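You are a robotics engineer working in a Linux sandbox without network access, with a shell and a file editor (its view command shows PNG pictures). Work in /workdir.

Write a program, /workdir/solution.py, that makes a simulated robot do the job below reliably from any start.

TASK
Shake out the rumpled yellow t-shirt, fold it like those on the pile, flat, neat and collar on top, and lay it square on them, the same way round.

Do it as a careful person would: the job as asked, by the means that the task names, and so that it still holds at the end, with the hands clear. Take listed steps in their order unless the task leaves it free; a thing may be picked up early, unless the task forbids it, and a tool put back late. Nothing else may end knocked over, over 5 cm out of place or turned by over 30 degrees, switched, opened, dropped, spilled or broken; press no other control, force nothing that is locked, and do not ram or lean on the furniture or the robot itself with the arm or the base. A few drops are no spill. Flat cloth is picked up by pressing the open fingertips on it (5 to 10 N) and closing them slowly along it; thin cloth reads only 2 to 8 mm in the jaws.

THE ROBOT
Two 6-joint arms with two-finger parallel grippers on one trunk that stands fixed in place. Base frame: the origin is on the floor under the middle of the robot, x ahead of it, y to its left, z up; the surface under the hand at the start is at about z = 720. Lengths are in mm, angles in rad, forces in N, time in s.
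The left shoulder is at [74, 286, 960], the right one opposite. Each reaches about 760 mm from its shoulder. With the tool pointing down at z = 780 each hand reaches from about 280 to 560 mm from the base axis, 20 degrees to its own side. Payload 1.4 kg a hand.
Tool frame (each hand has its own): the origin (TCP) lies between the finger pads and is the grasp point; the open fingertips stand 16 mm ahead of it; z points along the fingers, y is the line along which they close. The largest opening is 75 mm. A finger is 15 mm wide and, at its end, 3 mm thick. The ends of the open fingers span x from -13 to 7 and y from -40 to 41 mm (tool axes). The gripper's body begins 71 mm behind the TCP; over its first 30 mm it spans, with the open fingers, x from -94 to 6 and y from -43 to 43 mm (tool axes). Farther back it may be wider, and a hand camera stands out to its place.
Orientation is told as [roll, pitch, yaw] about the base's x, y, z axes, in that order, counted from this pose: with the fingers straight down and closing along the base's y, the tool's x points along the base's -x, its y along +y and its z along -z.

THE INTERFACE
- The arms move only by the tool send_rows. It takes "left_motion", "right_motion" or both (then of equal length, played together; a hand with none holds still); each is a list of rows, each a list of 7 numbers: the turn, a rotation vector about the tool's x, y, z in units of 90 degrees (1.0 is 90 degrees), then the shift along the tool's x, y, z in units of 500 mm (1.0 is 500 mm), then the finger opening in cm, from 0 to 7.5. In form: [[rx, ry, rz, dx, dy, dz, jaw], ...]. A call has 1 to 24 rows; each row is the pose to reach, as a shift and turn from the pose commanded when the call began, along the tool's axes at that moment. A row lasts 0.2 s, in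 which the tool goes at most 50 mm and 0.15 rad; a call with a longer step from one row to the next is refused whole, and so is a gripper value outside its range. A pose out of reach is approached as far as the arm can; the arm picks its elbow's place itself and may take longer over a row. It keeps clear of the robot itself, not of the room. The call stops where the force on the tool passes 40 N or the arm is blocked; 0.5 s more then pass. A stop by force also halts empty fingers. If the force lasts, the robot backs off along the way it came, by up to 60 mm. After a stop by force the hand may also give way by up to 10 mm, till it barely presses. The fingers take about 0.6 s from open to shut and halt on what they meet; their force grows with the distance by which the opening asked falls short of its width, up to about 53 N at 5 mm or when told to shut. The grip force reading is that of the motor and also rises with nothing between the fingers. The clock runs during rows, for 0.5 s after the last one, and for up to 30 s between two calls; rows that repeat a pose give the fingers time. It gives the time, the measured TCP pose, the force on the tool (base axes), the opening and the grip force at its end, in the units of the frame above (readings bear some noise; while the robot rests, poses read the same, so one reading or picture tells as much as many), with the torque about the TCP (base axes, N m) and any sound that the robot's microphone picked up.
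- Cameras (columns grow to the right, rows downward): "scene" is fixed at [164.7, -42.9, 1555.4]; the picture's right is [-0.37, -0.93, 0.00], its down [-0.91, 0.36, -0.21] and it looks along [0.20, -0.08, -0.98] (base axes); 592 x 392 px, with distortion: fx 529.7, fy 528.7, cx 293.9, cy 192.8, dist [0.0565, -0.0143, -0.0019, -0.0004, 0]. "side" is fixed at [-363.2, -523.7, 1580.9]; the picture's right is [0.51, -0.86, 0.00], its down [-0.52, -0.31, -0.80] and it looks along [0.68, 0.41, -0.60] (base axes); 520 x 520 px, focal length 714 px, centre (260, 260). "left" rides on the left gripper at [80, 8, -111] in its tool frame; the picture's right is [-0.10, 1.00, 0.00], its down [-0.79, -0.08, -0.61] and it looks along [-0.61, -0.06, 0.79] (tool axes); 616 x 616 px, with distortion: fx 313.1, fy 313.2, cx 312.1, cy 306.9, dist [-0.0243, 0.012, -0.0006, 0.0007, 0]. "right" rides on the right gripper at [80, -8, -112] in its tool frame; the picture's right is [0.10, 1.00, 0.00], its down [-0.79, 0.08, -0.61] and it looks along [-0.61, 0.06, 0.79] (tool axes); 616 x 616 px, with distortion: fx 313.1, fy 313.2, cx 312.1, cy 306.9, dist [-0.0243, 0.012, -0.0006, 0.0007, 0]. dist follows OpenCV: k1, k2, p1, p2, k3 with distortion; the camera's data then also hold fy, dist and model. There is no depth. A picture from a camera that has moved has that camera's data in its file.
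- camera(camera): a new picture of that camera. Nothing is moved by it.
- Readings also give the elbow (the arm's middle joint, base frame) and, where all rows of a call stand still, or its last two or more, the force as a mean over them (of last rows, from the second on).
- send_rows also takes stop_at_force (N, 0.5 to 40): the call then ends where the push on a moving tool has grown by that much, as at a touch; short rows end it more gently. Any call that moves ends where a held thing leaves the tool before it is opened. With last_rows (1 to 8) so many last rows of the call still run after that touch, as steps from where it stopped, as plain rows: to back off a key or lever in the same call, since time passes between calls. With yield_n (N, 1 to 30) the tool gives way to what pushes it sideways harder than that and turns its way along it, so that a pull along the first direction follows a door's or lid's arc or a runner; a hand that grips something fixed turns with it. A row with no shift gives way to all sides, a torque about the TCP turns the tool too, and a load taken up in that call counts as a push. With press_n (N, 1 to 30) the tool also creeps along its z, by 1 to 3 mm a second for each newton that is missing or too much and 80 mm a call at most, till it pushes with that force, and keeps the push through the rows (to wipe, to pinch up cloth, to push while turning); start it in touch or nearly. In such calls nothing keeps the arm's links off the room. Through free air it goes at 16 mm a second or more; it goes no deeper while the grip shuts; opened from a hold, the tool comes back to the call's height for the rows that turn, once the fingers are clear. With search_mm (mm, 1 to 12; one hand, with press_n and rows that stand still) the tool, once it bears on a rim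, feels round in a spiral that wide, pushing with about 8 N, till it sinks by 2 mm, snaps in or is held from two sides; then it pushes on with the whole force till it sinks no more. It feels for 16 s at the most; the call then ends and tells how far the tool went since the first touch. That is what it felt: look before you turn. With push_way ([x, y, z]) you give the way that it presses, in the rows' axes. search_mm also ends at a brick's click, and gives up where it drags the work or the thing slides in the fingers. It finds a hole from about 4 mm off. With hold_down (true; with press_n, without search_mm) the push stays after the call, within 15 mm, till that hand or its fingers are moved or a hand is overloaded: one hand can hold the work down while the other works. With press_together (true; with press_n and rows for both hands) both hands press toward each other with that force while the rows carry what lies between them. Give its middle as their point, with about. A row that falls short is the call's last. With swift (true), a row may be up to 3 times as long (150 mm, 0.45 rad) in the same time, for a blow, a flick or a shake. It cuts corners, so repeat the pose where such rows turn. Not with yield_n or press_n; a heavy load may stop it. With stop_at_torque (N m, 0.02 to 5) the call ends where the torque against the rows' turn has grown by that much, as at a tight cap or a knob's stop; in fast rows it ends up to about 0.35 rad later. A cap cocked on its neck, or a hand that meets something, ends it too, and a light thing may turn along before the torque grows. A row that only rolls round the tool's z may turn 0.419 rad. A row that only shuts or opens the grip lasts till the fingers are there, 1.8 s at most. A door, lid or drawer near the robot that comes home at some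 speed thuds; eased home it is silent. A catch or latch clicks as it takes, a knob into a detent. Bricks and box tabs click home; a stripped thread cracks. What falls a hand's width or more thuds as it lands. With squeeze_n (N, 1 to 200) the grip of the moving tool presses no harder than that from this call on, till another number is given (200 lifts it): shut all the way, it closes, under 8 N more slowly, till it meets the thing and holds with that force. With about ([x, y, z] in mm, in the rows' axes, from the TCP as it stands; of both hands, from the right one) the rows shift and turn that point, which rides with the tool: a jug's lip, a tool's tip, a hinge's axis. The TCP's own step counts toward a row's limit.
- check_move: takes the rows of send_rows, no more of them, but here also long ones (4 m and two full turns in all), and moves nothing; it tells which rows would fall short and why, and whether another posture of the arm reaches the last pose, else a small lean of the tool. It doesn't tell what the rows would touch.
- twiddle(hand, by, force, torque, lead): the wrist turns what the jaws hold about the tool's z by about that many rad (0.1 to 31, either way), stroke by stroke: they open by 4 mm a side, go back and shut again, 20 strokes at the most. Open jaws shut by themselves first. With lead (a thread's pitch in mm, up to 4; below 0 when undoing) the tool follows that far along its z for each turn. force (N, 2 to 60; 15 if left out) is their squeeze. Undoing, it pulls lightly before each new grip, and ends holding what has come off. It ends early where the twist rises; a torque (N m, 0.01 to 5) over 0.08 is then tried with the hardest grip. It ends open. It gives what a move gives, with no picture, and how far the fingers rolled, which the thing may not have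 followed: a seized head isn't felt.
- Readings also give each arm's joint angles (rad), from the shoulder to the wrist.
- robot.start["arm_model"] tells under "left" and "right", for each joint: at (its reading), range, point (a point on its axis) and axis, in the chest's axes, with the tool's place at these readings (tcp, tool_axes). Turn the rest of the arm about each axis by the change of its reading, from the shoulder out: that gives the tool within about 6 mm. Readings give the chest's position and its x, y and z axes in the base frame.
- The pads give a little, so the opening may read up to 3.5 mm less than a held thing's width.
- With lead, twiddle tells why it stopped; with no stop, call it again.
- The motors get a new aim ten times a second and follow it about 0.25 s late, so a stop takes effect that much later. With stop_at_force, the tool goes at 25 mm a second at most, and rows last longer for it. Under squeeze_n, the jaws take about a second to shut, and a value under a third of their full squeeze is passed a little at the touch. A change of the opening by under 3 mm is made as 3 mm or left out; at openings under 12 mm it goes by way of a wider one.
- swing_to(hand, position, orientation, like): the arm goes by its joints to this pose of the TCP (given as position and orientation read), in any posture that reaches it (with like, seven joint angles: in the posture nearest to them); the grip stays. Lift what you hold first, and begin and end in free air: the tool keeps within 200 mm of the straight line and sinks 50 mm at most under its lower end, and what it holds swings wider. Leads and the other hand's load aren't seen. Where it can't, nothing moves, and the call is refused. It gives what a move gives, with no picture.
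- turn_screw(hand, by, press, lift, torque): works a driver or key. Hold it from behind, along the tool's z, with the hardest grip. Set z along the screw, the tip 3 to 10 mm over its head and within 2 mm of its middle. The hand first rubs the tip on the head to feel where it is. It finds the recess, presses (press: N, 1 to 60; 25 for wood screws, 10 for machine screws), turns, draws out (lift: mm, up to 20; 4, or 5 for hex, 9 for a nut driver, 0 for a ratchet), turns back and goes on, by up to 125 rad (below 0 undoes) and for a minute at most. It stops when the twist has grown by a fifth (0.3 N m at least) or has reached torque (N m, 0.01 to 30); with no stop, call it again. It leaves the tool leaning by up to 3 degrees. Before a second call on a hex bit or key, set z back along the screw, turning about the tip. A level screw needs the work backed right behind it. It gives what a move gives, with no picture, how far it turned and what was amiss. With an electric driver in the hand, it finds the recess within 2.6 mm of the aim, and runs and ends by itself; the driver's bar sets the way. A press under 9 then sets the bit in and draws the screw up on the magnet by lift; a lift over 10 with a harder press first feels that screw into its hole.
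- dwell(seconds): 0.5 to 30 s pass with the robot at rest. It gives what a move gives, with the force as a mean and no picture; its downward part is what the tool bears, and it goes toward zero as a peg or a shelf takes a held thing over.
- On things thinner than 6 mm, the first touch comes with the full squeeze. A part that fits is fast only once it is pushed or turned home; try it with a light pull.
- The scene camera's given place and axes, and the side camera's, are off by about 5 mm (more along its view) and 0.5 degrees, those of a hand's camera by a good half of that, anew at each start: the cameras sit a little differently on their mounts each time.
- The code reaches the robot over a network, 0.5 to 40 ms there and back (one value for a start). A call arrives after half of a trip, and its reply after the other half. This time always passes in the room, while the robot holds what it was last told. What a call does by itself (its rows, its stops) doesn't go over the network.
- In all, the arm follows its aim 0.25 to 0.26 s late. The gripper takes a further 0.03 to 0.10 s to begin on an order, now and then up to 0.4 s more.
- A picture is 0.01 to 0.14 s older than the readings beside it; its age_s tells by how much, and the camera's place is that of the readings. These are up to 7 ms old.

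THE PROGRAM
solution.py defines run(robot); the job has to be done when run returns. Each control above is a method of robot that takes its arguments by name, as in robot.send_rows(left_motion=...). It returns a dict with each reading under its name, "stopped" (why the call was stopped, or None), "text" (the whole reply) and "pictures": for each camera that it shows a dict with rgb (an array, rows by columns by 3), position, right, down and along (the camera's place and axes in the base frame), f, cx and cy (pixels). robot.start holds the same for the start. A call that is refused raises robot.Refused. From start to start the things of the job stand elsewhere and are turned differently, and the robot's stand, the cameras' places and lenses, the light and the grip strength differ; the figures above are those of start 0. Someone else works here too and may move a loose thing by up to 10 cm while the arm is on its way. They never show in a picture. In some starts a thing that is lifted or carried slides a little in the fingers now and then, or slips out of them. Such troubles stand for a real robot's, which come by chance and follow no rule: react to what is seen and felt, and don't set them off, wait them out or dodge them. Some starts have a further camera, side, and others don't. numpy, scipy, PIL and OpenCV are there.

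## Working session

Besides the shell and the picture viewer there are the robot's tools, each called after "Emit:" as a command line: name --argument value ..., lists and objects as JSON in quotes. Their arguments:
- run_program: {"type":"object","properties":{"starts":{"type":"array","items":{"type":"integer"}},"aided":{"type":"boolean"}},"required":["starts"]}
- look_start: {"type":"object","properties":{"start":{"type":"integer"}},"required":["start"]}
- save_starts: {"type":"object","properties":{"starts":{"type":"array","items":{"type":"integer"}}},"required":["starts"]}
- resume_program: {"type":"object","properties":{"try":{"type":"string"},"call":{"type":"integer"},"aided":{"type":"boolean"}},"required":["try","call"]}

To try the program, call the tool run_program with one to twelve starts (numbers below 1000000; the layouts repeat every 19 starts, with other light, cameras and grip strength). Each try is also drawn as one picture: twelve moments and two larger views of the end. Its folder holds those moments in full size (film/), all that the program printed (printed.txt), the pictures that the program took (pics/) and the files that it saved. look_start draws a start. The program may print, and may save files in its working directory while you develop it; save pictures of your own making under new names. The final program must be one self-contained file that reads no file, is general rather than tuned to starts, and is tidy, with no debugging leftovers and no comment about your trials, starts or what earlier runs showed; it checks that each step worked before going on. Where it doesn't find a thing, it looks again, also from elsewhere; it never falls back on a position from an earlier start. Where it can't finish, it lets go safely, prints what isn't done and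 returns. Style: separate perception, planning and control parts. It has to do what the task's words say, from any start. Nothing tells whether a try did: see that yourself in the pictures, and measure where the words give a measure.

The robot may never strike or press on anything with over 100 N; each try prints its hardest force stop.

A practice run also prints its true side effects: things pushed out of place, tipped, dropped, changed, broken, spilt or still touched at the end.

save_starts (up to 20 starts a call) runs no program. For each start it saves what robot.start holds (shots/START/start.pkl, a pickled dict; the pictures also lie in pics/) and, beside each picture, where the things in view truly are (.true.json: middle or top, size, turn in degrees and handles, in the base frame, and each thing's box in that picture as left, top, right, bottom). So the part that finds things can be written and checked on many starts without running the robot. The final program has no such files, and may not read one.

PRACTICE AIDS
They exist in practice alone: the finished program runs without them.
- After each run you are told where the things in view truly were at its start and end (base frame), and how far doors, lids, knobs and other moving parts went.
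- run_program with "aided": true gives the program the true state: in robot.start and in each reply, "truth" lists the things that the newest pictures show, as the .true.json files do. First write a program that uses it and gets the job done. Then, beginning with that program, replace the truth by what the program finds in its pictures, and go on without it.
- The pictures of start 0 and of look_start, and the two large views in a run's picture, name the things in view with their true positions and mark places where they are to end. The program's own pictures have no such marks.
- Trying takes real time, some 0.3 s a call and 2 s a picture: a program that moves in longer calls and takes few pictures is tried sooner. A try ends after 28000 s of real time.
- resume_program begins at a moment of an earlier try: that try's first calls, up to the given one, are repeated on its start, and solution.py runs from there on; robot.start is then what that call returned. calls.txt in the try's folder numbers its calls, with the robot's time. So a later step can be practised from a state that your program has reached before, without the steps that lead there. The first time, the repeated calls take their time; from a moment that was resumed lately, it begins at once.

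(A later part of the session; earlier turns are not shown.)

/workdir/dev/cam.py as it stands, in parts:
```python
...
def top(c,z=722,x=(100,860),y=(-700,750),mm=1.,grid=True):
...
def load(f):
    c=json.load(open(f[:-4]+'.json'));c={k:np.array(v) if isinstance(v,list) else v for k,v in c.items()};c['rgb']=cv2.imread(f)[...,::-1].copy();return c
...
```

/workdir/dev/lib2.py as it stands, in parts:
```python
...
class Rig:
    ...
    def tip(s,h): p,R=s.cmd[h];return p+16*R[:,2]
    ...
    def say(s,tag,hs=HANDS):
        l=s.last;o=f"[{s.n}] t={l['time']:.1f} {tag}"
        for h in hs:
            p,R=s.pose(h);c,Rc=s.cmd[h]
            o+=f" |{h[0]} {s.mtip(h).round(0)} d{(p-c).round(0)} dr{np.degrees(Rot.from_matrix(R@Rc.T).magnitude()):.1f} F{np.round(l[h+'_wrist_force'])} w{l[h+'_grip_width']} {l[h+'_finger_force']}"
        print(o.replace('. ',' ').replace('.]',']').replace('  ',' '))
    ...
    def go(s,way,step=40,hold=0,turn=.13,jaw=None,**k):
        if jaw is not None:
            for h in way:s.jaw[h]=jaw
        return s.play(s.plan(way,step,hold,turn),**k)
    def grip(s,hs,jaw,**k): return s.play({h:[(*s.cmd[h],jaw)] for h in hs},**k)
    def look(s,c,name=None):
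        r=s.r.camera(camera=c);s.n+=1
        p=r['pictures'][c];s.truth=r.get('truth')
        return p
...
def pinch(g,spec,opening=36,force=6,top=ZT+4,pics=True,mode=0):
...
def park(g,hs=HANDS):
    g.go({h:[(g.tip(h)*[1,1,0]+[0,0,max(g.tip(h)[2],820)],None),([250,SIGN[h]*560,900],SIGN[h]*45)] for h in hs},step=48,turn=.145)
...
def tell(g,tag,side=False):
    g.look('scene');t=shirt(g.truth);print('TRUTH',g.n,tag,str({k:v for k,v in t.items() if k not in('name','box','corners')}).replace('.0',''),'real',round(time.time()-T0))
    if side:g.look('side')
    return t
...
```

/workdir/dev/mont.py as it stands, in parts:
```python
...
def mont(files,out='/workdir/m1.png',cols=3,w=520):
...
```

View /workdir/m1.png

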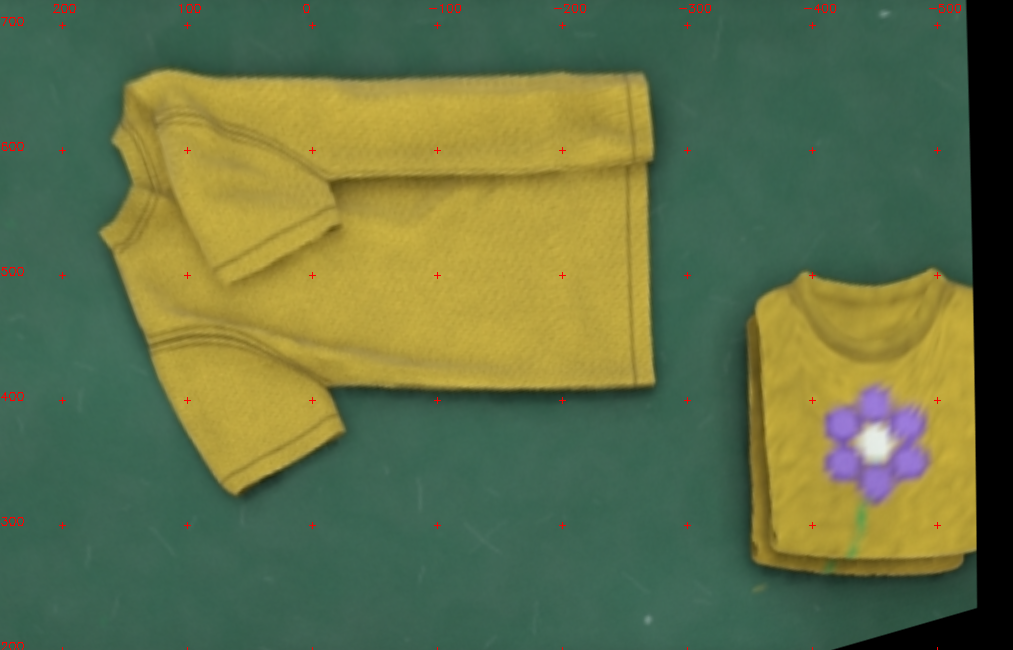

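```bash
cd /workdir; ls; ls dev runs; cat dev/lib2.py; cat dev/e5.py; cat dev/cam.py dev/mont.py dev/mk.sh
```

```text
dev
m1.png
m2.png
pics
runs
shots
solution.py
start0
dev:
cam.py
e1.py
e2.py
e3.py
e4.py
e5.py
kin.py
lib0.py
lib1.py
lib2.py
mk.sh
mont.py

runs:
003_start3
004_start1
004_start2
004_start3
004_start7
005_start1
005_start3
006_start2
006_start22
006_start3
006_start7
007_start0
007_start1
007_start17
007_start2
007_start3
007_start4
007_start5
007_start9
import numpy as np, cv2, time, pickle, builtins
from scipy.spatial.transform import Rotation as Rot
_log=open('log.txt','w')
def print(*a): builtins.print(*a,file=_log);_log.flush()
T0=time.time()
R0=np.diag([-1.,1,-1]);HANDS=('left','right');SIGN={'left':1,'right':-1};ZT=720
def Rz(a): c,s=np.cos(np.radians(a)),np.sin(np.radians(a));return np.array([[c,-s,0],[s,c,0],[0,0,1]])
def Ry(a): c,s=np.cos(np.radians(a)),np.sin(np.radians(a));return np.array([[c,0,s],[0,1,0],[-s,0,c]])
def Rx(a): c,s=np.cos(np.radians(a)),np.sin(np.radians(a));return np.array([[1,0,0],[0,c,-s],[0,s,c]])
def rpy(R): return Rot.from_matrix(R@R0.T).as_euler('xyz')
def from_rpy(o): return Rot.from_euler('xyz',o).as_matrix()@R0
def need_tilt(r,z,roll):
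    t=np.radians(np.arange(0,86,.5));e=44*np.cos(np.radians(roll))
    wr=r-256*np.sin(t)+e*np.cos(t)-20;wz=z+256*np.cos(t)+e*np.sin(t)-960
    d=np.hypot(wr,wz);c=(d*d-264**2-252.2**2)/(2*264*252.2);el=np.arccos(np.clip(c,-1,1))
    sh=np.arctan2(wr,wz)-np.arctan2(252.2*np.sin(el),264+252.2*np.cos(el))
    j4=np.pi-t-(sh+el+.24)
    ok=(d<503)&(j4<1.45)
    return np.degrees(t[np.argmax(ok)]) if ok.any() else np.degrees(t[np.argmin(d)])
def grip_pose(h,tip,yaw,extra=None):
    tip=np.array(tip,float);d=tip[:2]-[60,SIGN[h]*300];az=np.degrees(np.arctan2(d[1],d[0]));r=np.hypot(*d)
    roll=np.clip(yaw-az,-108,108)
    tilt=need_tilt(r,tip[2],roll)
    if tip[2]>1050: tilt=max(tilt,min(62,(tip[2]-1050)*.4))
    inward=np.clip((285-tip[0])*.26,0,32)*np.clip((930-tip[2])/90,0,1)
    R=Ry(inward)@Rz(az)@Ry(-tilt)@Rz(roll)@R0
    if extra is not None:R=extra@R
    return tip-16*R[:,2],R
class Rig:
    def __init__(s,robot):
        s.r=robot;s.last=robot.start;s.cmd={};s.jaw={};s.yaw={};s.n=0
        for h in HANDS:
            s.cmd[h]=s.pose(h);s.jaw[h]=s.last[h+'_grip_width'];s.yaw[h]=np.degrees(s.last[h+'_orientation'][2])
            if s.jaw[h]<14:s.jaw[h]=0
    def pose(s,h): return np.array(s.last[h+'_position'],float),from_rpy(s.last[h+'_orientation'])
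    def tip(s,h): p,R=s.cmd[h];return p+16*R[:,2]
    def mtip(s,h): p,R=s.pose(h);return p+16*R[:,2]
    def say(s,tag,hs=HANDS):
        l=s.last;o=f"[{s.n}] t={l['time']:.1f} {tag}"
        for h in hs:
            p,R=s.pose(h);c,Rc=s.cmd[h]
            o+=f" |{h[0]} {s.mtip(h).round(0)} d{(p-c).round(0)} dr{np.degrees(Rot.from_matrix(R@Rc.T).magnitude()):.1f} F{np.round(l[h+'_wrist_force'])} w{l[h+'_grip_width']} {l[h+'_finger_force']}"
        print(o.replace('. ',' ').replace('.]',']').replace('  ',' '))
    def rows(s,h,path):
        p0,Q=s.cmd[h]
        return [[float(x) for x in np.r_[Rot.from_matrix(Q.T@R).as_rotvec()/(np.pi/2),Q.T@(p-p0)/500,j/10]] for p,R,j in path]
    def play(s,paths,**k):
        if not k.get('swift'):
            out={h:[] for h in paths};prev={h:s.cmd[h] for h in paths}
            for i in range(len(next(iter(paths.values())))):
                m=int(np.ceil(max(1e-3,*[max(np.linalg.norm(paths[h][i][0]-prev[h][0])/49.5,Rot.from_matrix(paths[h][i][1]@prev[h][1].T).magnitude()/.148) for h in paths])))
                for h in paths:
                    a,b=prev[h],paths[h][i];rv=Rot.from_matrix(b[1]@a[1].T).as_rotvec()
                    out[h]+=[(a[0]+(b[0]-a[0])*j/m,Rot.from_rotvec(rv*j/m).as_matrix()@a[1],b[2]) for j in range(1,m+1)];prev[h]=b
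            paths=out
        n=len(next(iter(paths.values())))
        for i in range(0,n,24):
            s.last=s.r.send_rows(**{h+'_motion':s.rows(h,p[i:i+24]) for h,p in paths.items()},**k);s.n+=1
            for h,p in paths.items():
                e=p[i:i+24][-1];s.cmd[h]=(e[0],e[1]);s.jaw[h]=e[2]
            ex=[l for l in s.last['text'].split('\n') if not l.startswith(('left_','right_','chest','time','left joints','right joints'))]
            if ex: print('   !',' '.join(ex)[:300])
            if s.last.get('stopped') or 'short' in s.last['text']:
                for h in paths:s.cmd[h]=s.pose(h)
                return False
        return True
    def plan(s,way,step=40,hold=0,turn=.13):
        """way: {hand:[(tip,yaw[,extra]),...]}"""
        out={h:[] for h in way};cur={h:(s.tip(h),s.yaw[h]) for h in way}
        off={h:Rot.from_matrix(s.cmd[h][1]@grip_pose(h,*cur[h])[1].T).as_rotvec() for h in way}
        prev={h:s.cmd[h] for h in way}
        for i in range(len(next(iter(way.values())))):
            nx={};ex={}
            for h in way:
                w=way[h][i];nx[h]=(np.array(w[0],float),cur[h][1] if w[1] is None else w[1]);ex[h]=np.radians(w[2]) if len(w)>2 else np.zeros(3)
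            def at(h,t): return grip_pose(h,cur[h][0]+t*(nx[h][0]-cur[h][0]),cur[h][1]+t*(nx[h][1]-cur[h][1]),Rot.from_rotvec(off[h]+t*(ex[h]-off[h])).as_matrix())
            ts=np.linspace(0,1,13);cost=np.zeros(12)
            for h in way:
                ps=[at(h,t) for t in ts]
                cost=np.maximum(cost,[max(np.linalg.norm(a[0]-b[0])/step,Rot.from_matrix(a[1]@b[1].T).magnitude()/turn) for a,b in zip(ps,ps[1:])])
            c=np.r_[0,np.cumsum(cost+1e-6)];n=int(np.ceil(c[-1]))
            for t in np.interp(np.arange(1,n+1)/n*c[-1],c,ts):
                for h in way: out[h].append((*at(h,t),s.jaw[h]))
            cur=nx;off=ex
        for h in way: out[h]+=[out[h][-1]]*hold;s.yaw[h]=cur[h][1]
        return out
    def go(s,way,step=40,hold=0,turn=.13,jaw=None,**k):
        if jaw is not None:
            for h in way:s.jaw[h]=jaw
        return s.play(s.plan(way,step,hold,turn),**k)
    def grip(s,hs,jaw,**k): return s.play({h:[(*s.cmd[h],jaw)] for h in hs},**k)
    def look(s,c,name=None):
        r=s.r.camera(camera=c);s.n+=1
        p=r['pictures'][c];s.truth=r.get('truth')
        return p
    def press(s,h,force=6,rows=4):
        p,R=s.cmd[h]
        s.play({h:[(p,R,s.jaw[h])]*rows},press_n=force,push_way=[float(x) for x in R.T@[0,0,-1]])
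    def shut(s,hs,step=7):
        n=int(np.ceil((max(s.jaw[h] for h in hs)-12)/step))
        s.play({h:[(s.cmd[h][0]+[0,0,-.3*(k+1)],s.cmd[h][1],j) for k,j in enumerate(list(np.linspace(s.jaw[h],12,n+1)[1:])+[0,0,0])] for h in hs})
    def rise(s,hs,dz=35):
        s.play({h:[(s.cmd[h][0]+[0,0,dz*k/3],s.cmd[h][1],s.jaw[h]) for k in (1,2,3)] for h in hs})
        for h in hs:
            e=s.pose(h)[0][2]-s.cmd[h][0][2]+2;s.cmd[h]=(s.cmd[h][0]+[0,0,e],s.cmd[h][1])
def pinch(g,spec,opening=36,force=6,top=ZT+4,pics=True,mode=0):
    g.go({h:[(np.r_[xy,top+45],yaw)] for h,(xy,yaw) in spec.items()},jaw=opening,step=48)
    g.go({h:[(np.r_[xy,top+2],yaw)] for h,(xy,yaw) in spec.items()},step=25);g.say('down',spec)
    for h in spec:
        g.press(h,force);g.say('press',[h])
        if pics:g.look(h)
        if mode==0:g.shut([h])
        elif mode==1:g.grip([h],0)
        elif mode==2:g.grip([h],0,squeeze_n=45)
        elif mode==3:g.grip([h],0,press_n=force,push_way=[float(x) for x in g.cmd[h][1].T@[0,0,-1]])
        g.say('shut',[h])
    g.rise(list(spec));g.say('up',spec)
    if pics:
        for h in spec:g.look(h)
def park(g,hs=HANDS):
    g.go({h:[(g.tip(h)*[1,1,0]+[0,0,max(g.tip(h)[2],820)],None),([250,SIGN[h]*560,900],SIGN[h]*45)] for h in hs},step=48,turn=.145)
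def shirt(truth): return [t for t in truth if t['name']=='yellow t-shirt'][0]
def frame(t):
    c=np.array(t['own_corners'])[:,:2];o=(c[0]+c[1])/2;u=np.array(t['neck'][:2])-o;u/=np.linalg.norm(u)
    v=np.array([-u[1],u[0]])
    return lambda a,b:o+a*u+b*v
def tell(g,tag,side=False):
    g.look('scene');t=shirt(g.truth);print('TRUTH',g.n,tag,str({k:v for k,v in t.items() if k not in('name','box','corners')}).replace('.0',''),'real',round(time.time()-T0))
    if side:g.look('side')
    return t
def unit(v): return np.asarray(v,float)/np.linalg.norm(v)

LAY={422:0,421:1,428:2,434:3,456:4,435:5,396:6,403:7,466:8,437:9,401:10,554:11,384:12,415:13,394:14,397:15,546:16,460:17,302:18}
def run(robot):
    g=Rig(robot);tr=robot.start['truth']
    t=shirt(tr);F=frame(t);cy=t['centre'][1];L=LAY[int(t['centre'][0])]
    opening,uh,mode,force={0:(45,60,1,7),1:(70,70,1,7),2:(45,50,2,7),3:(70,50,2,7),4:(55,35,3,7),5:(35,50,3,9),9:(55,50,1,10),17:(55,35,0,7)}[L]
    pile=max((x for x in tr if x['name'].startswith('folded')),key=lambda x:x['centre'][2])['centre']
    yc=pile[1]+398
    sg=1 if cy<0 else -1
    S,H=('left','right') if sg>0 else ('right','left')
    park(g,[S]);us=400
    pinch(g,{H:(F(uh,sg*92),0)},opening,force,mode=mode)
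    sp=F(us,sg*92);d=g.tip(H)[:2]-sp
    g.go({H:[(np.r_[sp+(Rz(sg*a)@np.r_[d,0])[:2]*.97,z],sg*a) for a,z in((15,770),)]},step=35);g.say('arc',[H])
    tell(g,'arc')
    pinch(g,{S:(sp,0)},opening,force,mode=mode)
    yh=yc-sg*(225-uh);ys=yc+sg*(us-225-8)
    def both(x,z): return {H:([x,yh,z],sg*88),S:([x,ys,z],sg*88)}
    def seq(l,**k): g.go({h:[w[h] for w in l] for h in HANDS},**k)
    D=us-uh-10;ym=(g.tip(H)[1]+g.tip(S)[1])/2
    def rotd(a,z,f):
        c=np.array([420,ym+(yc+sg*(us+uh-450)/2-ym)*f]);e=np.array([np.cos(np.radians(a)),sg*np.sin(np.radians(a))])*D/2
        return {H:(np.r_[c-e,z],sg*a),S:(np.r_[c+e,z],sg*a)}
    seq([rotd(20,830,0),rotd(40,940,.3),rotd(65,1040,.7),both(400,1110)]);g.say('high');tell(g,'high',1)
    seq([both(450,1110),both(360,1110),both(450,1110),both(380,1110),both(265,1100)],step=48,hold=3)
    g.say('near');tell(g,'near',1)
    seq([both(300,1055),both(450,905),both(590,770),both(620,740)],step=30);g.say('laid');tell(g,'laid',1)
    g.grip(HANDS,40);park(g);tell(g,'A',1)
import numpy as np,cv2
def project(c,P):
    d=np.asarray(P,float)-c['position'];z=d@c['along'];z=np.where(z>1,z,np.nan);x=d@c['right']/z;y=d@c['down']/z
    k=c.get('dist',np.zeros(5));r=x*x+y*y;s=1+k[0]*r+k[1]*r*r+k[4]*r**3
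    s=np.where(r<2.2,s,np.nan)
    u=x*s+2*k[2]*x*y+k[3]*(r+2*x*x);v=y*s+k[2]*(r+2*y*y)+2*k[3]*x*y
    return np.stack([u*c['f']+c['cx'],v*c.get('fy',c['f'])+c['cy']],-1)
def top(c,z=722,x=(100,860),y=(-700,750),mm=1.,grid=True):
    X,Y=np.meshgrid(np.arange(x[1],x[0],-mm),np.arange(y[1],y[0],-mm),indexing='ij')
    uv=np.nan_to_num(project(c,np.stack([X,Y,X*0+z],-1)),nan=-10).astype(np.float32)
    im=cv2.remap(np.ascontiguousarray(c['rgb'][...,::-1]),uv[...,0],uv[...,1],cv2.INTER_LINEAR)
    if grid:
        for a in range(int(np.ceil(x[0]/100)*100),x[1],100):
            r=int((x[1]-a)/mm);cv2.putText(im,str(a),(0,r),0,.4,(0,0,255),1)
            for b in range(int(np.ceil(y[0]/100)*100),y[1],100):
                k=int((y[1]-b)/mm);cv2.drawMarker(im,(k,r),(0,0,255),0,7);cv2.putText(im,str(b),(k-10,12),0,.4,(0,0,255),1)
    return im
import json,glob
def load(f):
    c=json.load(open(f[:-4]+'.json'));c={k:np.array(v) if isinstance(v,list) else v for k,v in c.items()};c['rgb']=cv2.imread(f)[...,::-1].copy();return c
def pics(run,kind='scene'): return sorted(glob.glob(f'/workdir/runs/{run}/pics/*{kind}.png'))
import sys,cv2,numpy as np,glob
def mont(files,out='/workdir/m1.png',cols=3,w=520):
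    ims=[]
    for f in files:
        i=cv2.imread(f) if isinstance(f,str) else f
        i=cv2.resize(i,(w,int(round(w*i.shape[0]/i.shape[1]))),interpolation=cv2.INTER_AREA)
        if isinstance(f,str):cv2.putText(i,f.split('/')[-1][:-4],(5,16),0,.55,(0,0,255),2)
        ims.append(i)
    rows=[]
    for r in range(0,len(ims),cols):
        g=ims[r:r+cols];H=max(i.shape[0] for i in g);row=np.zeros((H,w*cols,3),np.uint8)
        for k,i in enumerate(g):row[:i.shape[0],k*w:(k+1)*w]=i
        rows.append(row)
    cv2.imwrite(out,np.vstack(rows))
if __name__=='__main__':
    d=sys.argv[1];cols=int(sys.argv[2]);w=int(sys.argv[3]);fs=[]
    for p in sys.argv[4:]: fs+=sorted(glob.glob(f'/workdir/runs/{d}*/pics/{p}*.png'))
    mont(fs,cols=cols,w=w)
#!/bin/sh
cd /workdir/dev; cat "$@" > /workdir/solution.py
```

```bash
cd /workdir; cat runs/007_start9/calls.txt; ls runs/007_start9 runs/007_start9/pics; cat runs/007_start9/log.txt | tail -40
```

```text
1 3.0 s send_rows
2 5.1 s send_rows
3 6.0 s send_rows
4 7.4 s send_rows
5 7.4 s camera
6 12.9 s send_rows
7 14.1 s send_rows
8 14.1 s camera
9 15.2 s send_rows
10 15.2 s camera
11 18.6 s send_rows
12 19.5 s send_rows
13 20.8 s send_rows
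14 20.8 s camera
15 22.0 s send_rows
16 23.1 s send_rows
17 23.1 s camera
18 26.7 s send_rows
19 26.7 s camera
20 26.7 s camera
21 30.1 s send_rows
22 30.1 s camera
23 30.1 s camera
24 34.4 s send_rows
25 34.5 s camera
26 34.5 s camera
27 35.4 s send_rows
28 39.9 s send_rows
29 39.9 s camera
30 39.9 s camera
runs/007_start9:
calls.txt
film
film.png
log.txt
pics
printed.txt
solution.py

runs/007_start9/pics:
000_left.json
000_left.png
000_right.json
000_right.png
000_scene.json
000_scene.png
000_side.json
000_side.png
006_right.json
006_right.png
010_right.json
010_right.png
012_scene.json
012_scene.png
017_left.json
017_left.png
020_left.json
020_left.png
023_scene.json
023_scene.png
024_side.json
024_side.png
026_scene.json
026_scene.png
027_side.json
027_side.png
029_scene.json
029_scene.png
030_side.json
030_side.png
034_scene.json
034_scene.png
035_side.json
035_side.png
[3] t=6.0 down |r [257 46 729] d[ 1 -0 3] dr0.4 F[ 2 0 -0] w55.1 0.2
[4] t=7.4 press |r [257 46 727] d[ 2 -0 1] dr0.4 F[-1 -1 6] w55.1 0.1
[6] t=12.9 shut |r [257 50 727] d[2 3 1] dr1.0 F[ 1 -0 6] w5.8 10.1
[7] t=14.1 up |r [255 47 745] d[-0 0 -2] dr0.7 F[ 1 0 -0] w5.8 9.7
[9] t=15.2 arc |r [278 -41 769] d[ 0 1 -1] dr0.4 F[ 0 2 -2] w5.8 9.4
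TRUTH 10 arc {'centre': [427, -52, 728], 'top_z': 780, 'own_corners': [[214, -35, 744], [190, -178, 722], [530, -289, 722], [502, 187, 723]], 'lies_open': 0.84, 'neck': [631, -41, 722]} real 150
[12] t=19.5 down |l [606 47 732] d[ 1 -0 6] dr0.6 F[-2 0 1] w55.1 0.0
[13] t=20.8 press |l [614 42 730] d[ 8 -4 4] dr2.0 F[-6 2 5] w55.1 0.0
[15] t=22.0 shut |l [616 43 727] d[10 -4 0] dr2.6 F[-0 1 4] w3.1 51.8
[16] t=23.1 up |l [603 49 737] d[-2 2 -2] dr0.4 F[-2 1 -0] w3.1 51.4
[18] t=26.7 high |l [ 400 129 1114] d[-0 2 4] dr0.7 F[ 2 -2 1] w2.9 52.0 |r [ 401 -214 1107] d[ 1 1 -3] dr1.0 F[-2 -0 -2] w5.4 8.5
TRUTH 19 high {'centre': [396, -37, 1006], 'top_z': 1133, 'own_corners': [[403, -256, 1060], [387, -252, 879], [419, 72, 787], [363, 84, 985]], 'lies_open': 0.15, 'neck': [399, 153, 1038]} real 340
[21] t=30.1 near |l [ 266 128 1106] d[0 1 6] dr0.6 F[-1 -0 0] w2.9 52.4 |r [ 266 -214 1101] d[1 0 1] dr0.7 F[ 0 0 -1] w5.4 8.8
TRUTH 22 near {'centre': [265, -38, 1000], 'top_z': 1125, 'own_corners': [[267, -253, 1049], [255, -242, 873], [309, 66, 783], [240, 81, 976]], 'lies_open': 0.17, 'neck': [265, 152, 1030]} real 379
[24] t=34.4 laid |l [618 125 749] d[-2 -2 9] dr0.4 F[ 2 0 -0] w2.9 52.4 |r [ 618 -213 744] d[-2 1 4] dr0.6 F[2 1 0] w5.4 8.1
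TRUTH 25 laid {'centre': [524, -42, 729], 'top_z': 769, 'own_corners': [[582, -265, 726], [404, -271, 722], [323, 71, 721], [488, 75, 725]], 'lies_open': 0.68, 'neck': [556, 138, 728]} real 423
TRUTH 29 A {'centre': [526, -43, 726], 'top_z': 745, 'own_corners': [[579, -270, 727], [404, -271, 722], [323, 71, 721], [489, 76, 725]], 'lies_open': 0.73, 'neck': [551, 139, 730]} real 441
```

```bash
cd /workdir/dev; python3 -c "
from cam import *
from mont import mont
c=load('/workdir/runs/007_start9/pics/034_scene.png')
a=top(c,y=(-600,450),x=(130,780),mm=1.)
cv2.imwrite('/workdir/m1.png',a)
mont(['/workdir/runs/007_start9/pics/000_scene.png','/workdir/runs/007_start9/pics/000_side.png','/workdir/runs/007_start9/pics/027_side.png','/workdir/runs/007_start9/pics/035_side.png'],'/workdir/m2.png',2,520)
"
```

```text
(no output)
```

View /workdir/m1.png

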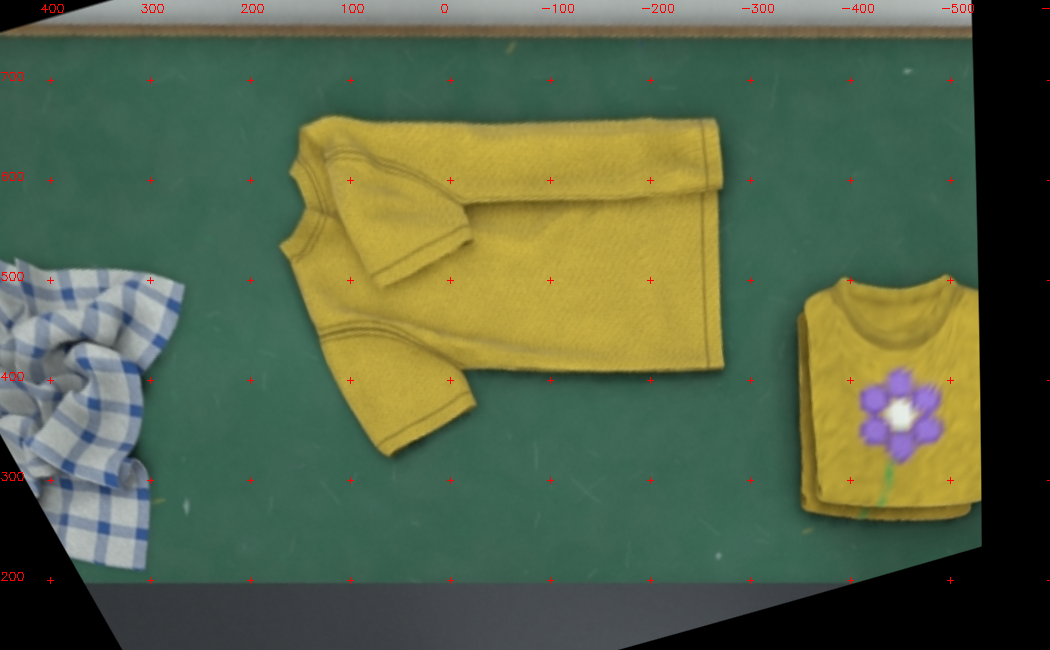

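View /workdir/m2.png

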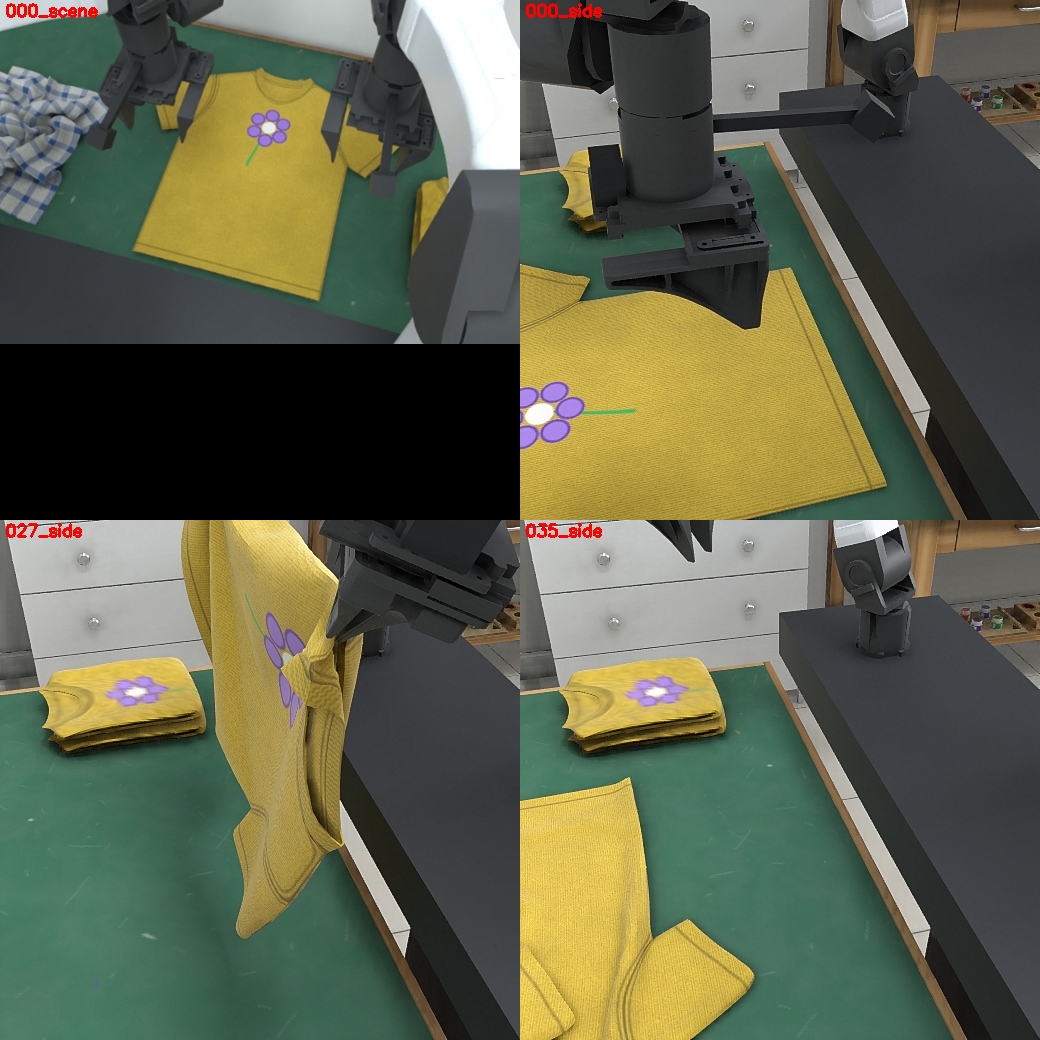

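```bash
cd /workdir/dev; cat > e6.py <<'EOF'

def run(robot):
    g=Rig(robot)
    # B fold
    xf=470
    spec={'right':(np.array([414.,-248]),90),'left':(np.array([342.,62]),-90)}
    op=46
    pinch(g,spec,op,9,mode=1)
    tell(g,'Bpinch',1)
    way={}
    for h,(xy,yaw) in spec.items():
        L=xf-(xy[0]+op/2);x0=g.tip(h)[0];x1=xf+L+2
        way[h]=[]
        for a in (40,70,100,130,155,180):
            f=(1-np.cos(np.radians(a)))/2
            way[h].append(([x0+(x1-x0)*f,xy[1],738+.8*L*np.sin(np.radians(a))],yaw,[0,20*f,0]))
    g.go({h:w[:3] for h,w in way.items()},step=25);g.say('mid');g.look('left');g.look('right');g.look('side')
    g.go({h:w[3:] for h,w in way.items()},step=25);g.say('end');g.look('left');g.look('right');g.look('side')
    g.grip(HANDS,25)
    g.go({h:[(g.tip(h)+[25,0,12],None),(g.tip(h)+[30,0,80],None)] for h in HANDS},step=20)
    park(g);tell(g,'B',1)
EOF
./mk.sh lib2.py e6.py
```

```text
(no output)
```

Emit:
resume_program --try "007_start9" --call 30 --aided true

```text
start 9: the program ran to its end; ended at 65 s after 26 calls; force stops 0; side effects: none; picture: runs/008_start9/film.png
truly, at the start (base frame, mm): yellow t-shirt middle [437.0, -45.0, 722.0], its own corners (two of the hem, then the upper outer ends) [[205.0, 121.0, 722.0], [206.0, -212.0, 722.0], [553.0, -297.0, 723.0], [551.0, 208.0, 723.0]], the middle of its top edge [640.0, -45.0, 722.0], 100% lying open; folded yellow t-shirt middle [371.0, -438.0, 751.0], turned -89.0 degrees; folded yellow t-shirt middle [369.0, -435.0, 730.0], turned -91.0 degrees; checked tea towel middle [364.0, 410.0, 733.0], its own corners [[203.0, 304.0, 721.0], [487.0, 263.0, 721.0], [517.0, 516.0, 721.0], [240.0, 529.0, 721.0]], 48% lying open
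truly, at the end (base frame, mm): yellow t-shirt middle [530.0, -46.0, 727.0], its own corners (two of the hem, then the upper outer ends) [[560.0, -277.0, 727.0], [488.0, -266.0, 738.0], [493.0, 59.0, 746.0], [480.0, 75.0, 726.0]], the middle of its top edge [548.0, 148.0, 722.0], 57% lying open; folded yellow t-shirt middle [371.0, -438.0, 751.0], turned -89.0 degrees; folded yellow t-shirt middle [369.0, -435.0, 730.0], turned -91.0 degrees; checked tea towel middle [364.0, 410.0, 733.0], its own corners [[203.0, 304.0, 721.0], [487.0, 263.0, 721.0], [517.0, 516.0, 721.0], [240.0, 529.0, 721.0]], 48% lying open
```

```bash
cd /workdir/dev; cat ../runs/008_start9/log.txt; ls ../runs/008_start9/pics | grep png | tr '\n' ' '; cat > v.py <<'EOF'
import sys,glob
from cam import *
from mont import mont
# v.py run cols w [idx patterns]: scene pictures are rectified
run=sys.argv[1];cols=int(sys.argv[2]);w=int(sys.argv[3]);ims=[]
for r in sorted(glob.glob(f'/workdir/runs/{run}')):
  fs=sorted(glob.glob(r+'/pics/*.png'))
  sel=[]
  for p in sys.argv[4:] or ['']:
    if ':' in p:
        k,i=p.split(':');l=[f for f in fs if k in f.split('/')[-1]]
        try: sel+=[l[int(j)] for j in i.split(',')]
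        except IndexError: pass
    else: sel+=[f for f in fs if p in f.split('/')[-1]]
  for f in sel:
    if 'scene' in f:
        im=top(load(f),y=(-600,350),x=(130,830),mm=950/w)
    else: im=cv2.imread(f)
    cv2.putText(im,r.split('start')[-1]+' '+f.split('/')[-1][:-4],(40,im.shape[0]-8),0,.55*im.shape[1]/w,(255,255,255),2)
    ims.append(im)
mont(ims,cols=cols,w=w)
EOF
python3 v.py 008_start9 4 380
```

```text
[2] t=45.2 down |r [ 415 -249 728] d[ 1 -1 2] dr0.6 F[-0 -0 1] w46.4 0.0 |l [339 60 728] d[-3 -2 2] dr0.5 F[-1 1 0] w45.9 0.0
[3] t=46.5 press |r [ 416 -249 720] d[ 2 -1 -6] dr0.4 F[-1 -1 6] w46.2 0.0
[5] t=47.5 shut |r [ 420 -249 720] d[ 6 -1 -6] dr0.9 F[-1 0 5] w2.7 51.9
[6] t=48.8 press |l [339 60 722] d[-3 -2 -4] dr0.5 F[1 0 5] w45.9 0.2
[8] t=54.3 shut |l [339 60 721] d[-3 -2 -5] dr0.5 F[-1 0 5] w3.4 17.3
[9] t=55.5 up |r [ 415 -251 744] d[ 1 -3 -2] dr0.5 F[ 0 0 -0] w2.7 52.4 |l [338 61 743] d[-4 -1 -2] dr0.5 F[ 1 -2 -1] w3.4 17.5
TRUTH 12 Bpinch {'centre': [516, -45, 728], 'top_z': 768, 'own_corners': [[560, -277, 727], [414, -269, 748], [340, 74, 741], [481, 75, 727]], 'lies_open': 0.69, 'neck': [548, 148, 722]} real 411
   ! left hand out of reach, approached as far as the arm can: row 8 (row 8: joint 4 at its end (1 is at the shoulder); short by 6.0 mm and 0.017 rad)
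[14] t=57.7 mid |l [451 60 821] d[0 0 0] dr0.0 F[-2 2 -0] w3.2 17.7 |r [ 461 -249 764] d[0 0 0] dr0.0 F[-2 -0 1] w2.7 52.0
   ! left hand out of reach, approached as far as the arm can: row 1 (row 1: joint 4 at its end (1 is at the shoulder); short by 20.0 mm and 0.035 rad)
[18] t=58.5 end |l [453 61 819] d[0 0 0] dr0.0 F[ 3 -2 -2] w3.2 17.1 |r [ 468 -249 763] d[0 0 0] dr0.0 F[-2 -0 0] w2.7 51.5
TRUTH 25 B {'centre': [530, -46, 727], 'top_z': 759, 'own_corners': [[560, -277, 727], [488, -266, 738], [493, 59, 746], [480, 75, 726]], 'lies_open': 0.57, 'neck': [548, 148, 722]} real 492
037_side.png 042_right.png 045_left.png 049_right.png 050_left.png 051_scene.png 052_side.png 054_left.png 055_right.png 056_side.png 058_left.png 059_right.png 060_side.png 065_scene.png 066_side.png 
```

View /workdir/m1.png

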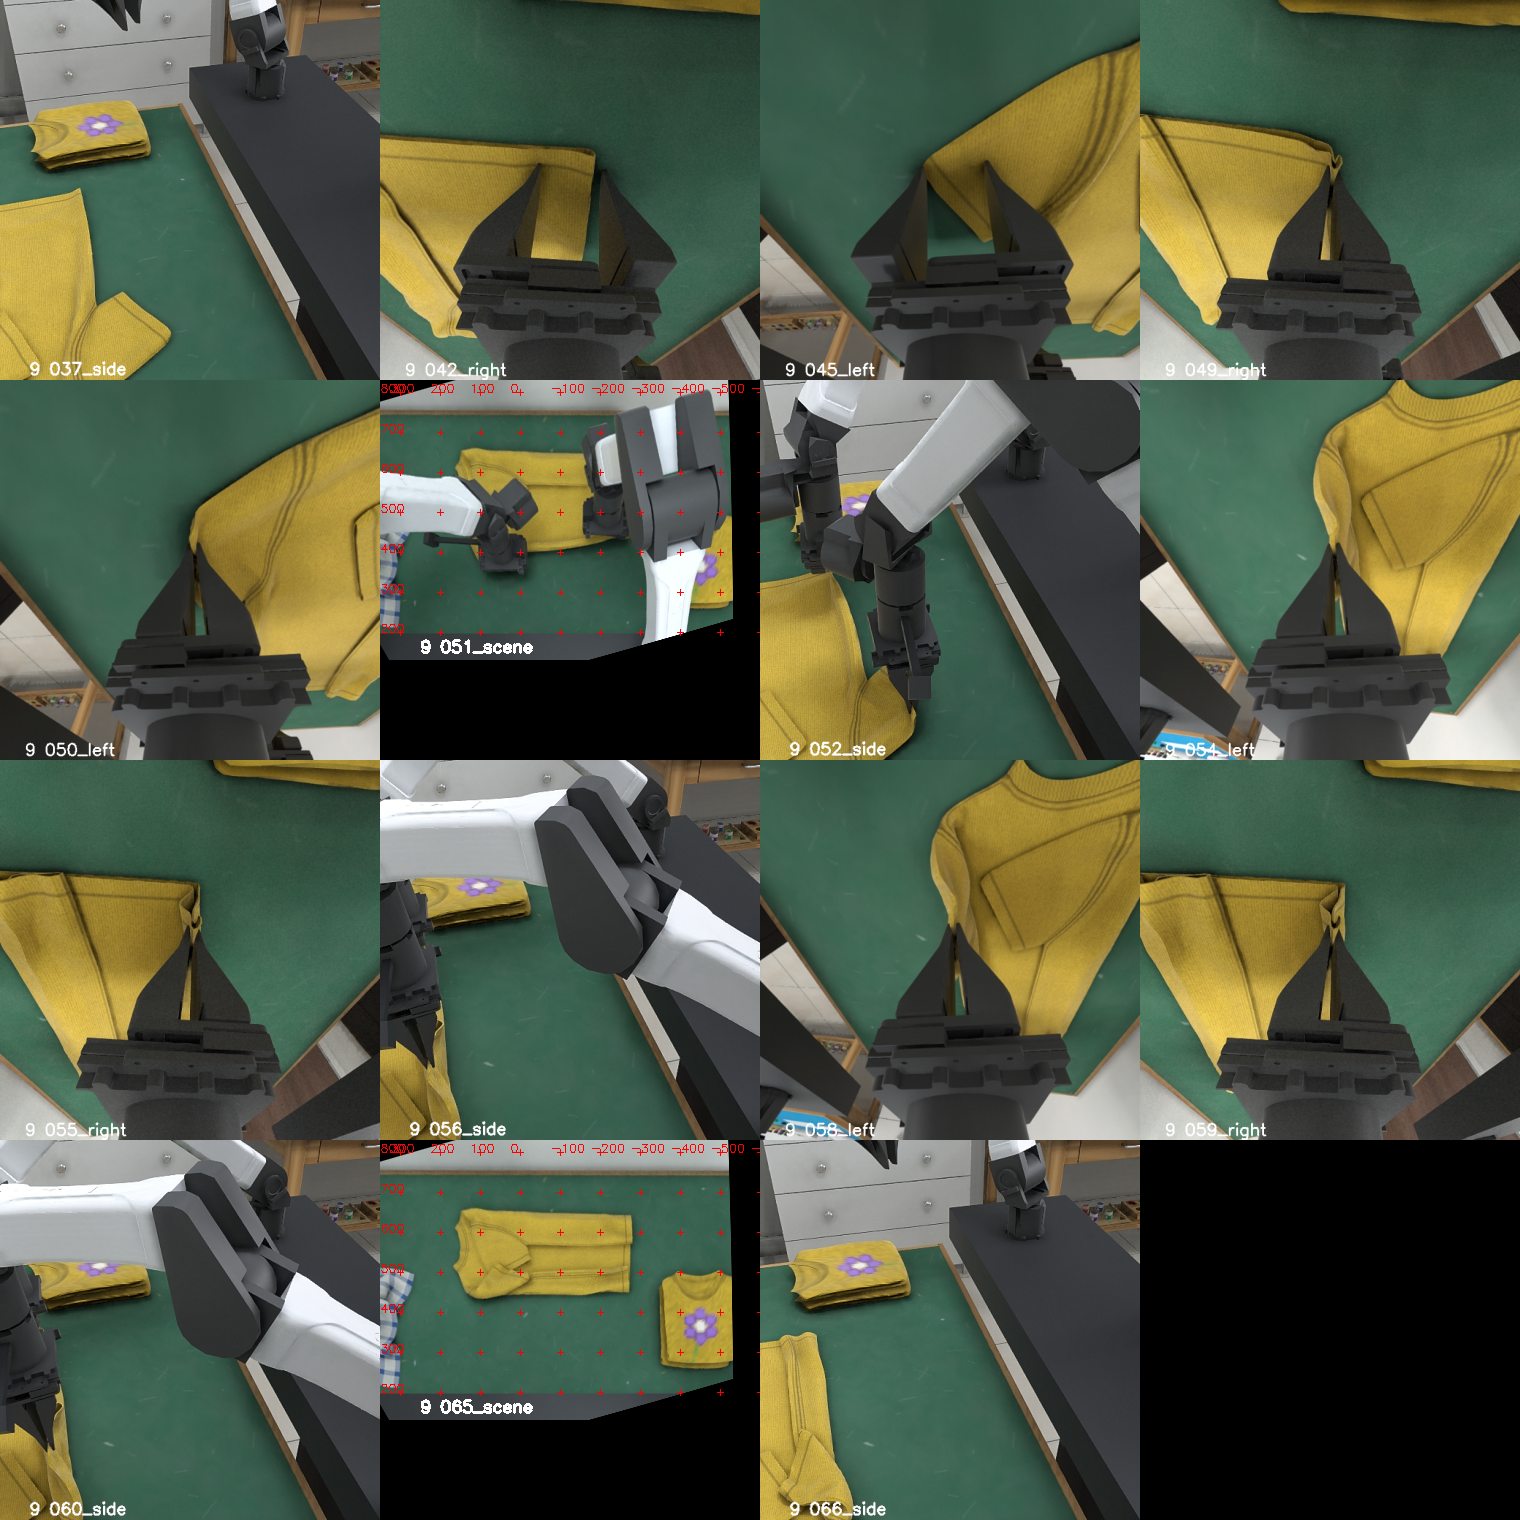

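```bash
cd /workdir/dev; cat > e6.py <<'EOF'

def run(robot):
    g=Rig(robot)
    xA=657;W=185;op=38
    spec={'right':(np.array([408.,-246]),90),'left':(np.array([341.,62]),-90)}
    pinch(g,spec,op,9,mode=1,pics=False)
    way={}
    for h,(xy,yaw) in spec.items():
        L=xA-W-(xy[0]+op/2);x0=g.tip(h)[0];x1=x0+2*L+8
        way[h]=[]
        for a in (40,70,100,130,155,180):
            f=(1-np.cos(np.radians(a)))/2
            way[h].append(([x0+(x1-x0)*f,xy[1],737+.75*L*np.sin(np.radians(a))],yaw))
    g.go(way,step=25);g.say('end');g.look('left');g.look('right')
    g.grip(HANDS,25)
    g.go({h:[(g.tip(h)+[20,0,10],None),(g.tip(h)+[25,0,80],None)] for h in HANDS},step=20)
    park(g);t=tell(g,'B',0)
    # half fold
    c=np.array(t['own_corners']);nk=np.array(t['neck']);yh=(c[0,1]+c[1,1])/2;xh=(c[0,0]+c[1,0])/2
    h='right';op=44
    pinch(g,{h:(np.array([xh,yh+10]),0)},op,9,mode=1,top=728)
    y0=g.tip(h)[1];uin=10+op/2;L=222-uin;y1=y0+2*L-10
    way=[]
    for a in (25,50,70,90,110,130,155,180):
        f=(1-np.cos(np.radians(a)))/2
        way.append(([xh+(nk[0]-xh)*f,y0+(y1-y0)*f,745+.8*L*np.sin(np.radians(a))],0))
    g.go({h:way[:4]},step=30);g.say('mid',[h]);g.look('right');g.look('scene')
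    g.go({h:way[4:]},step=30);g.say('end',[h]);g.look('right')
    g.grip([h],25)
    g.go({h:[(g.tip(h)+[0,15,10],None),(g.tip(h)+[0,15,80],None)]},step=20)
    park(g,[h]);t=tell(g,'half',0)
    # carry
    nk=np.array(t['neck']);yf=2*t['centre'][1]-(nk[1]+12);yf=nk[1]-(436-222)
    pinch(g,{h:(np.array([nk[0],yf+2]),0)},50,9,mode=1,top=735)
    p=g.tip(h)
    g.go({h:[(p+[0,30,90],0),(p+[0,90,190],0),(p+[-30,130,275],0)]},step=30);g.say('hang',[h]);tell(g,'hang',1);g.look(h)
    g.go({h:[([480,-200,1030],60),([480,-438,1020],88)]},step=40,hold=3);g.say('over',[h]);tell(g,'over',1);g.look(h)
    way=[([486-225*np.sin(np.radians(a))*1.0,-438,775+215*np.cos(np.radians(a))*(1-.15*np.sin(np.radians(2*a)))],88) for a in (0,15,30,45,60,75,88)]
    g.go({h:way[:4]},step=25);g.say('lay',[h]);g.look('side')
    g.go({h:way[4:]},step=25);g.say('laid',[h]);g.look('side')
    g.grip([h],35)
    g.go({h:[(g.tip(h)+[-10,0,10],None),(g.tip(h)+[-10,0,90],None),([330,-438,1000],0)]},step=25);g.look(h)
    g.go({h:[([300,-120,1000],30)]},step=45)
    tell(g,'end',1)
EOF
./mk.sh lib2.py e6.py
```

```text
(no output)
```

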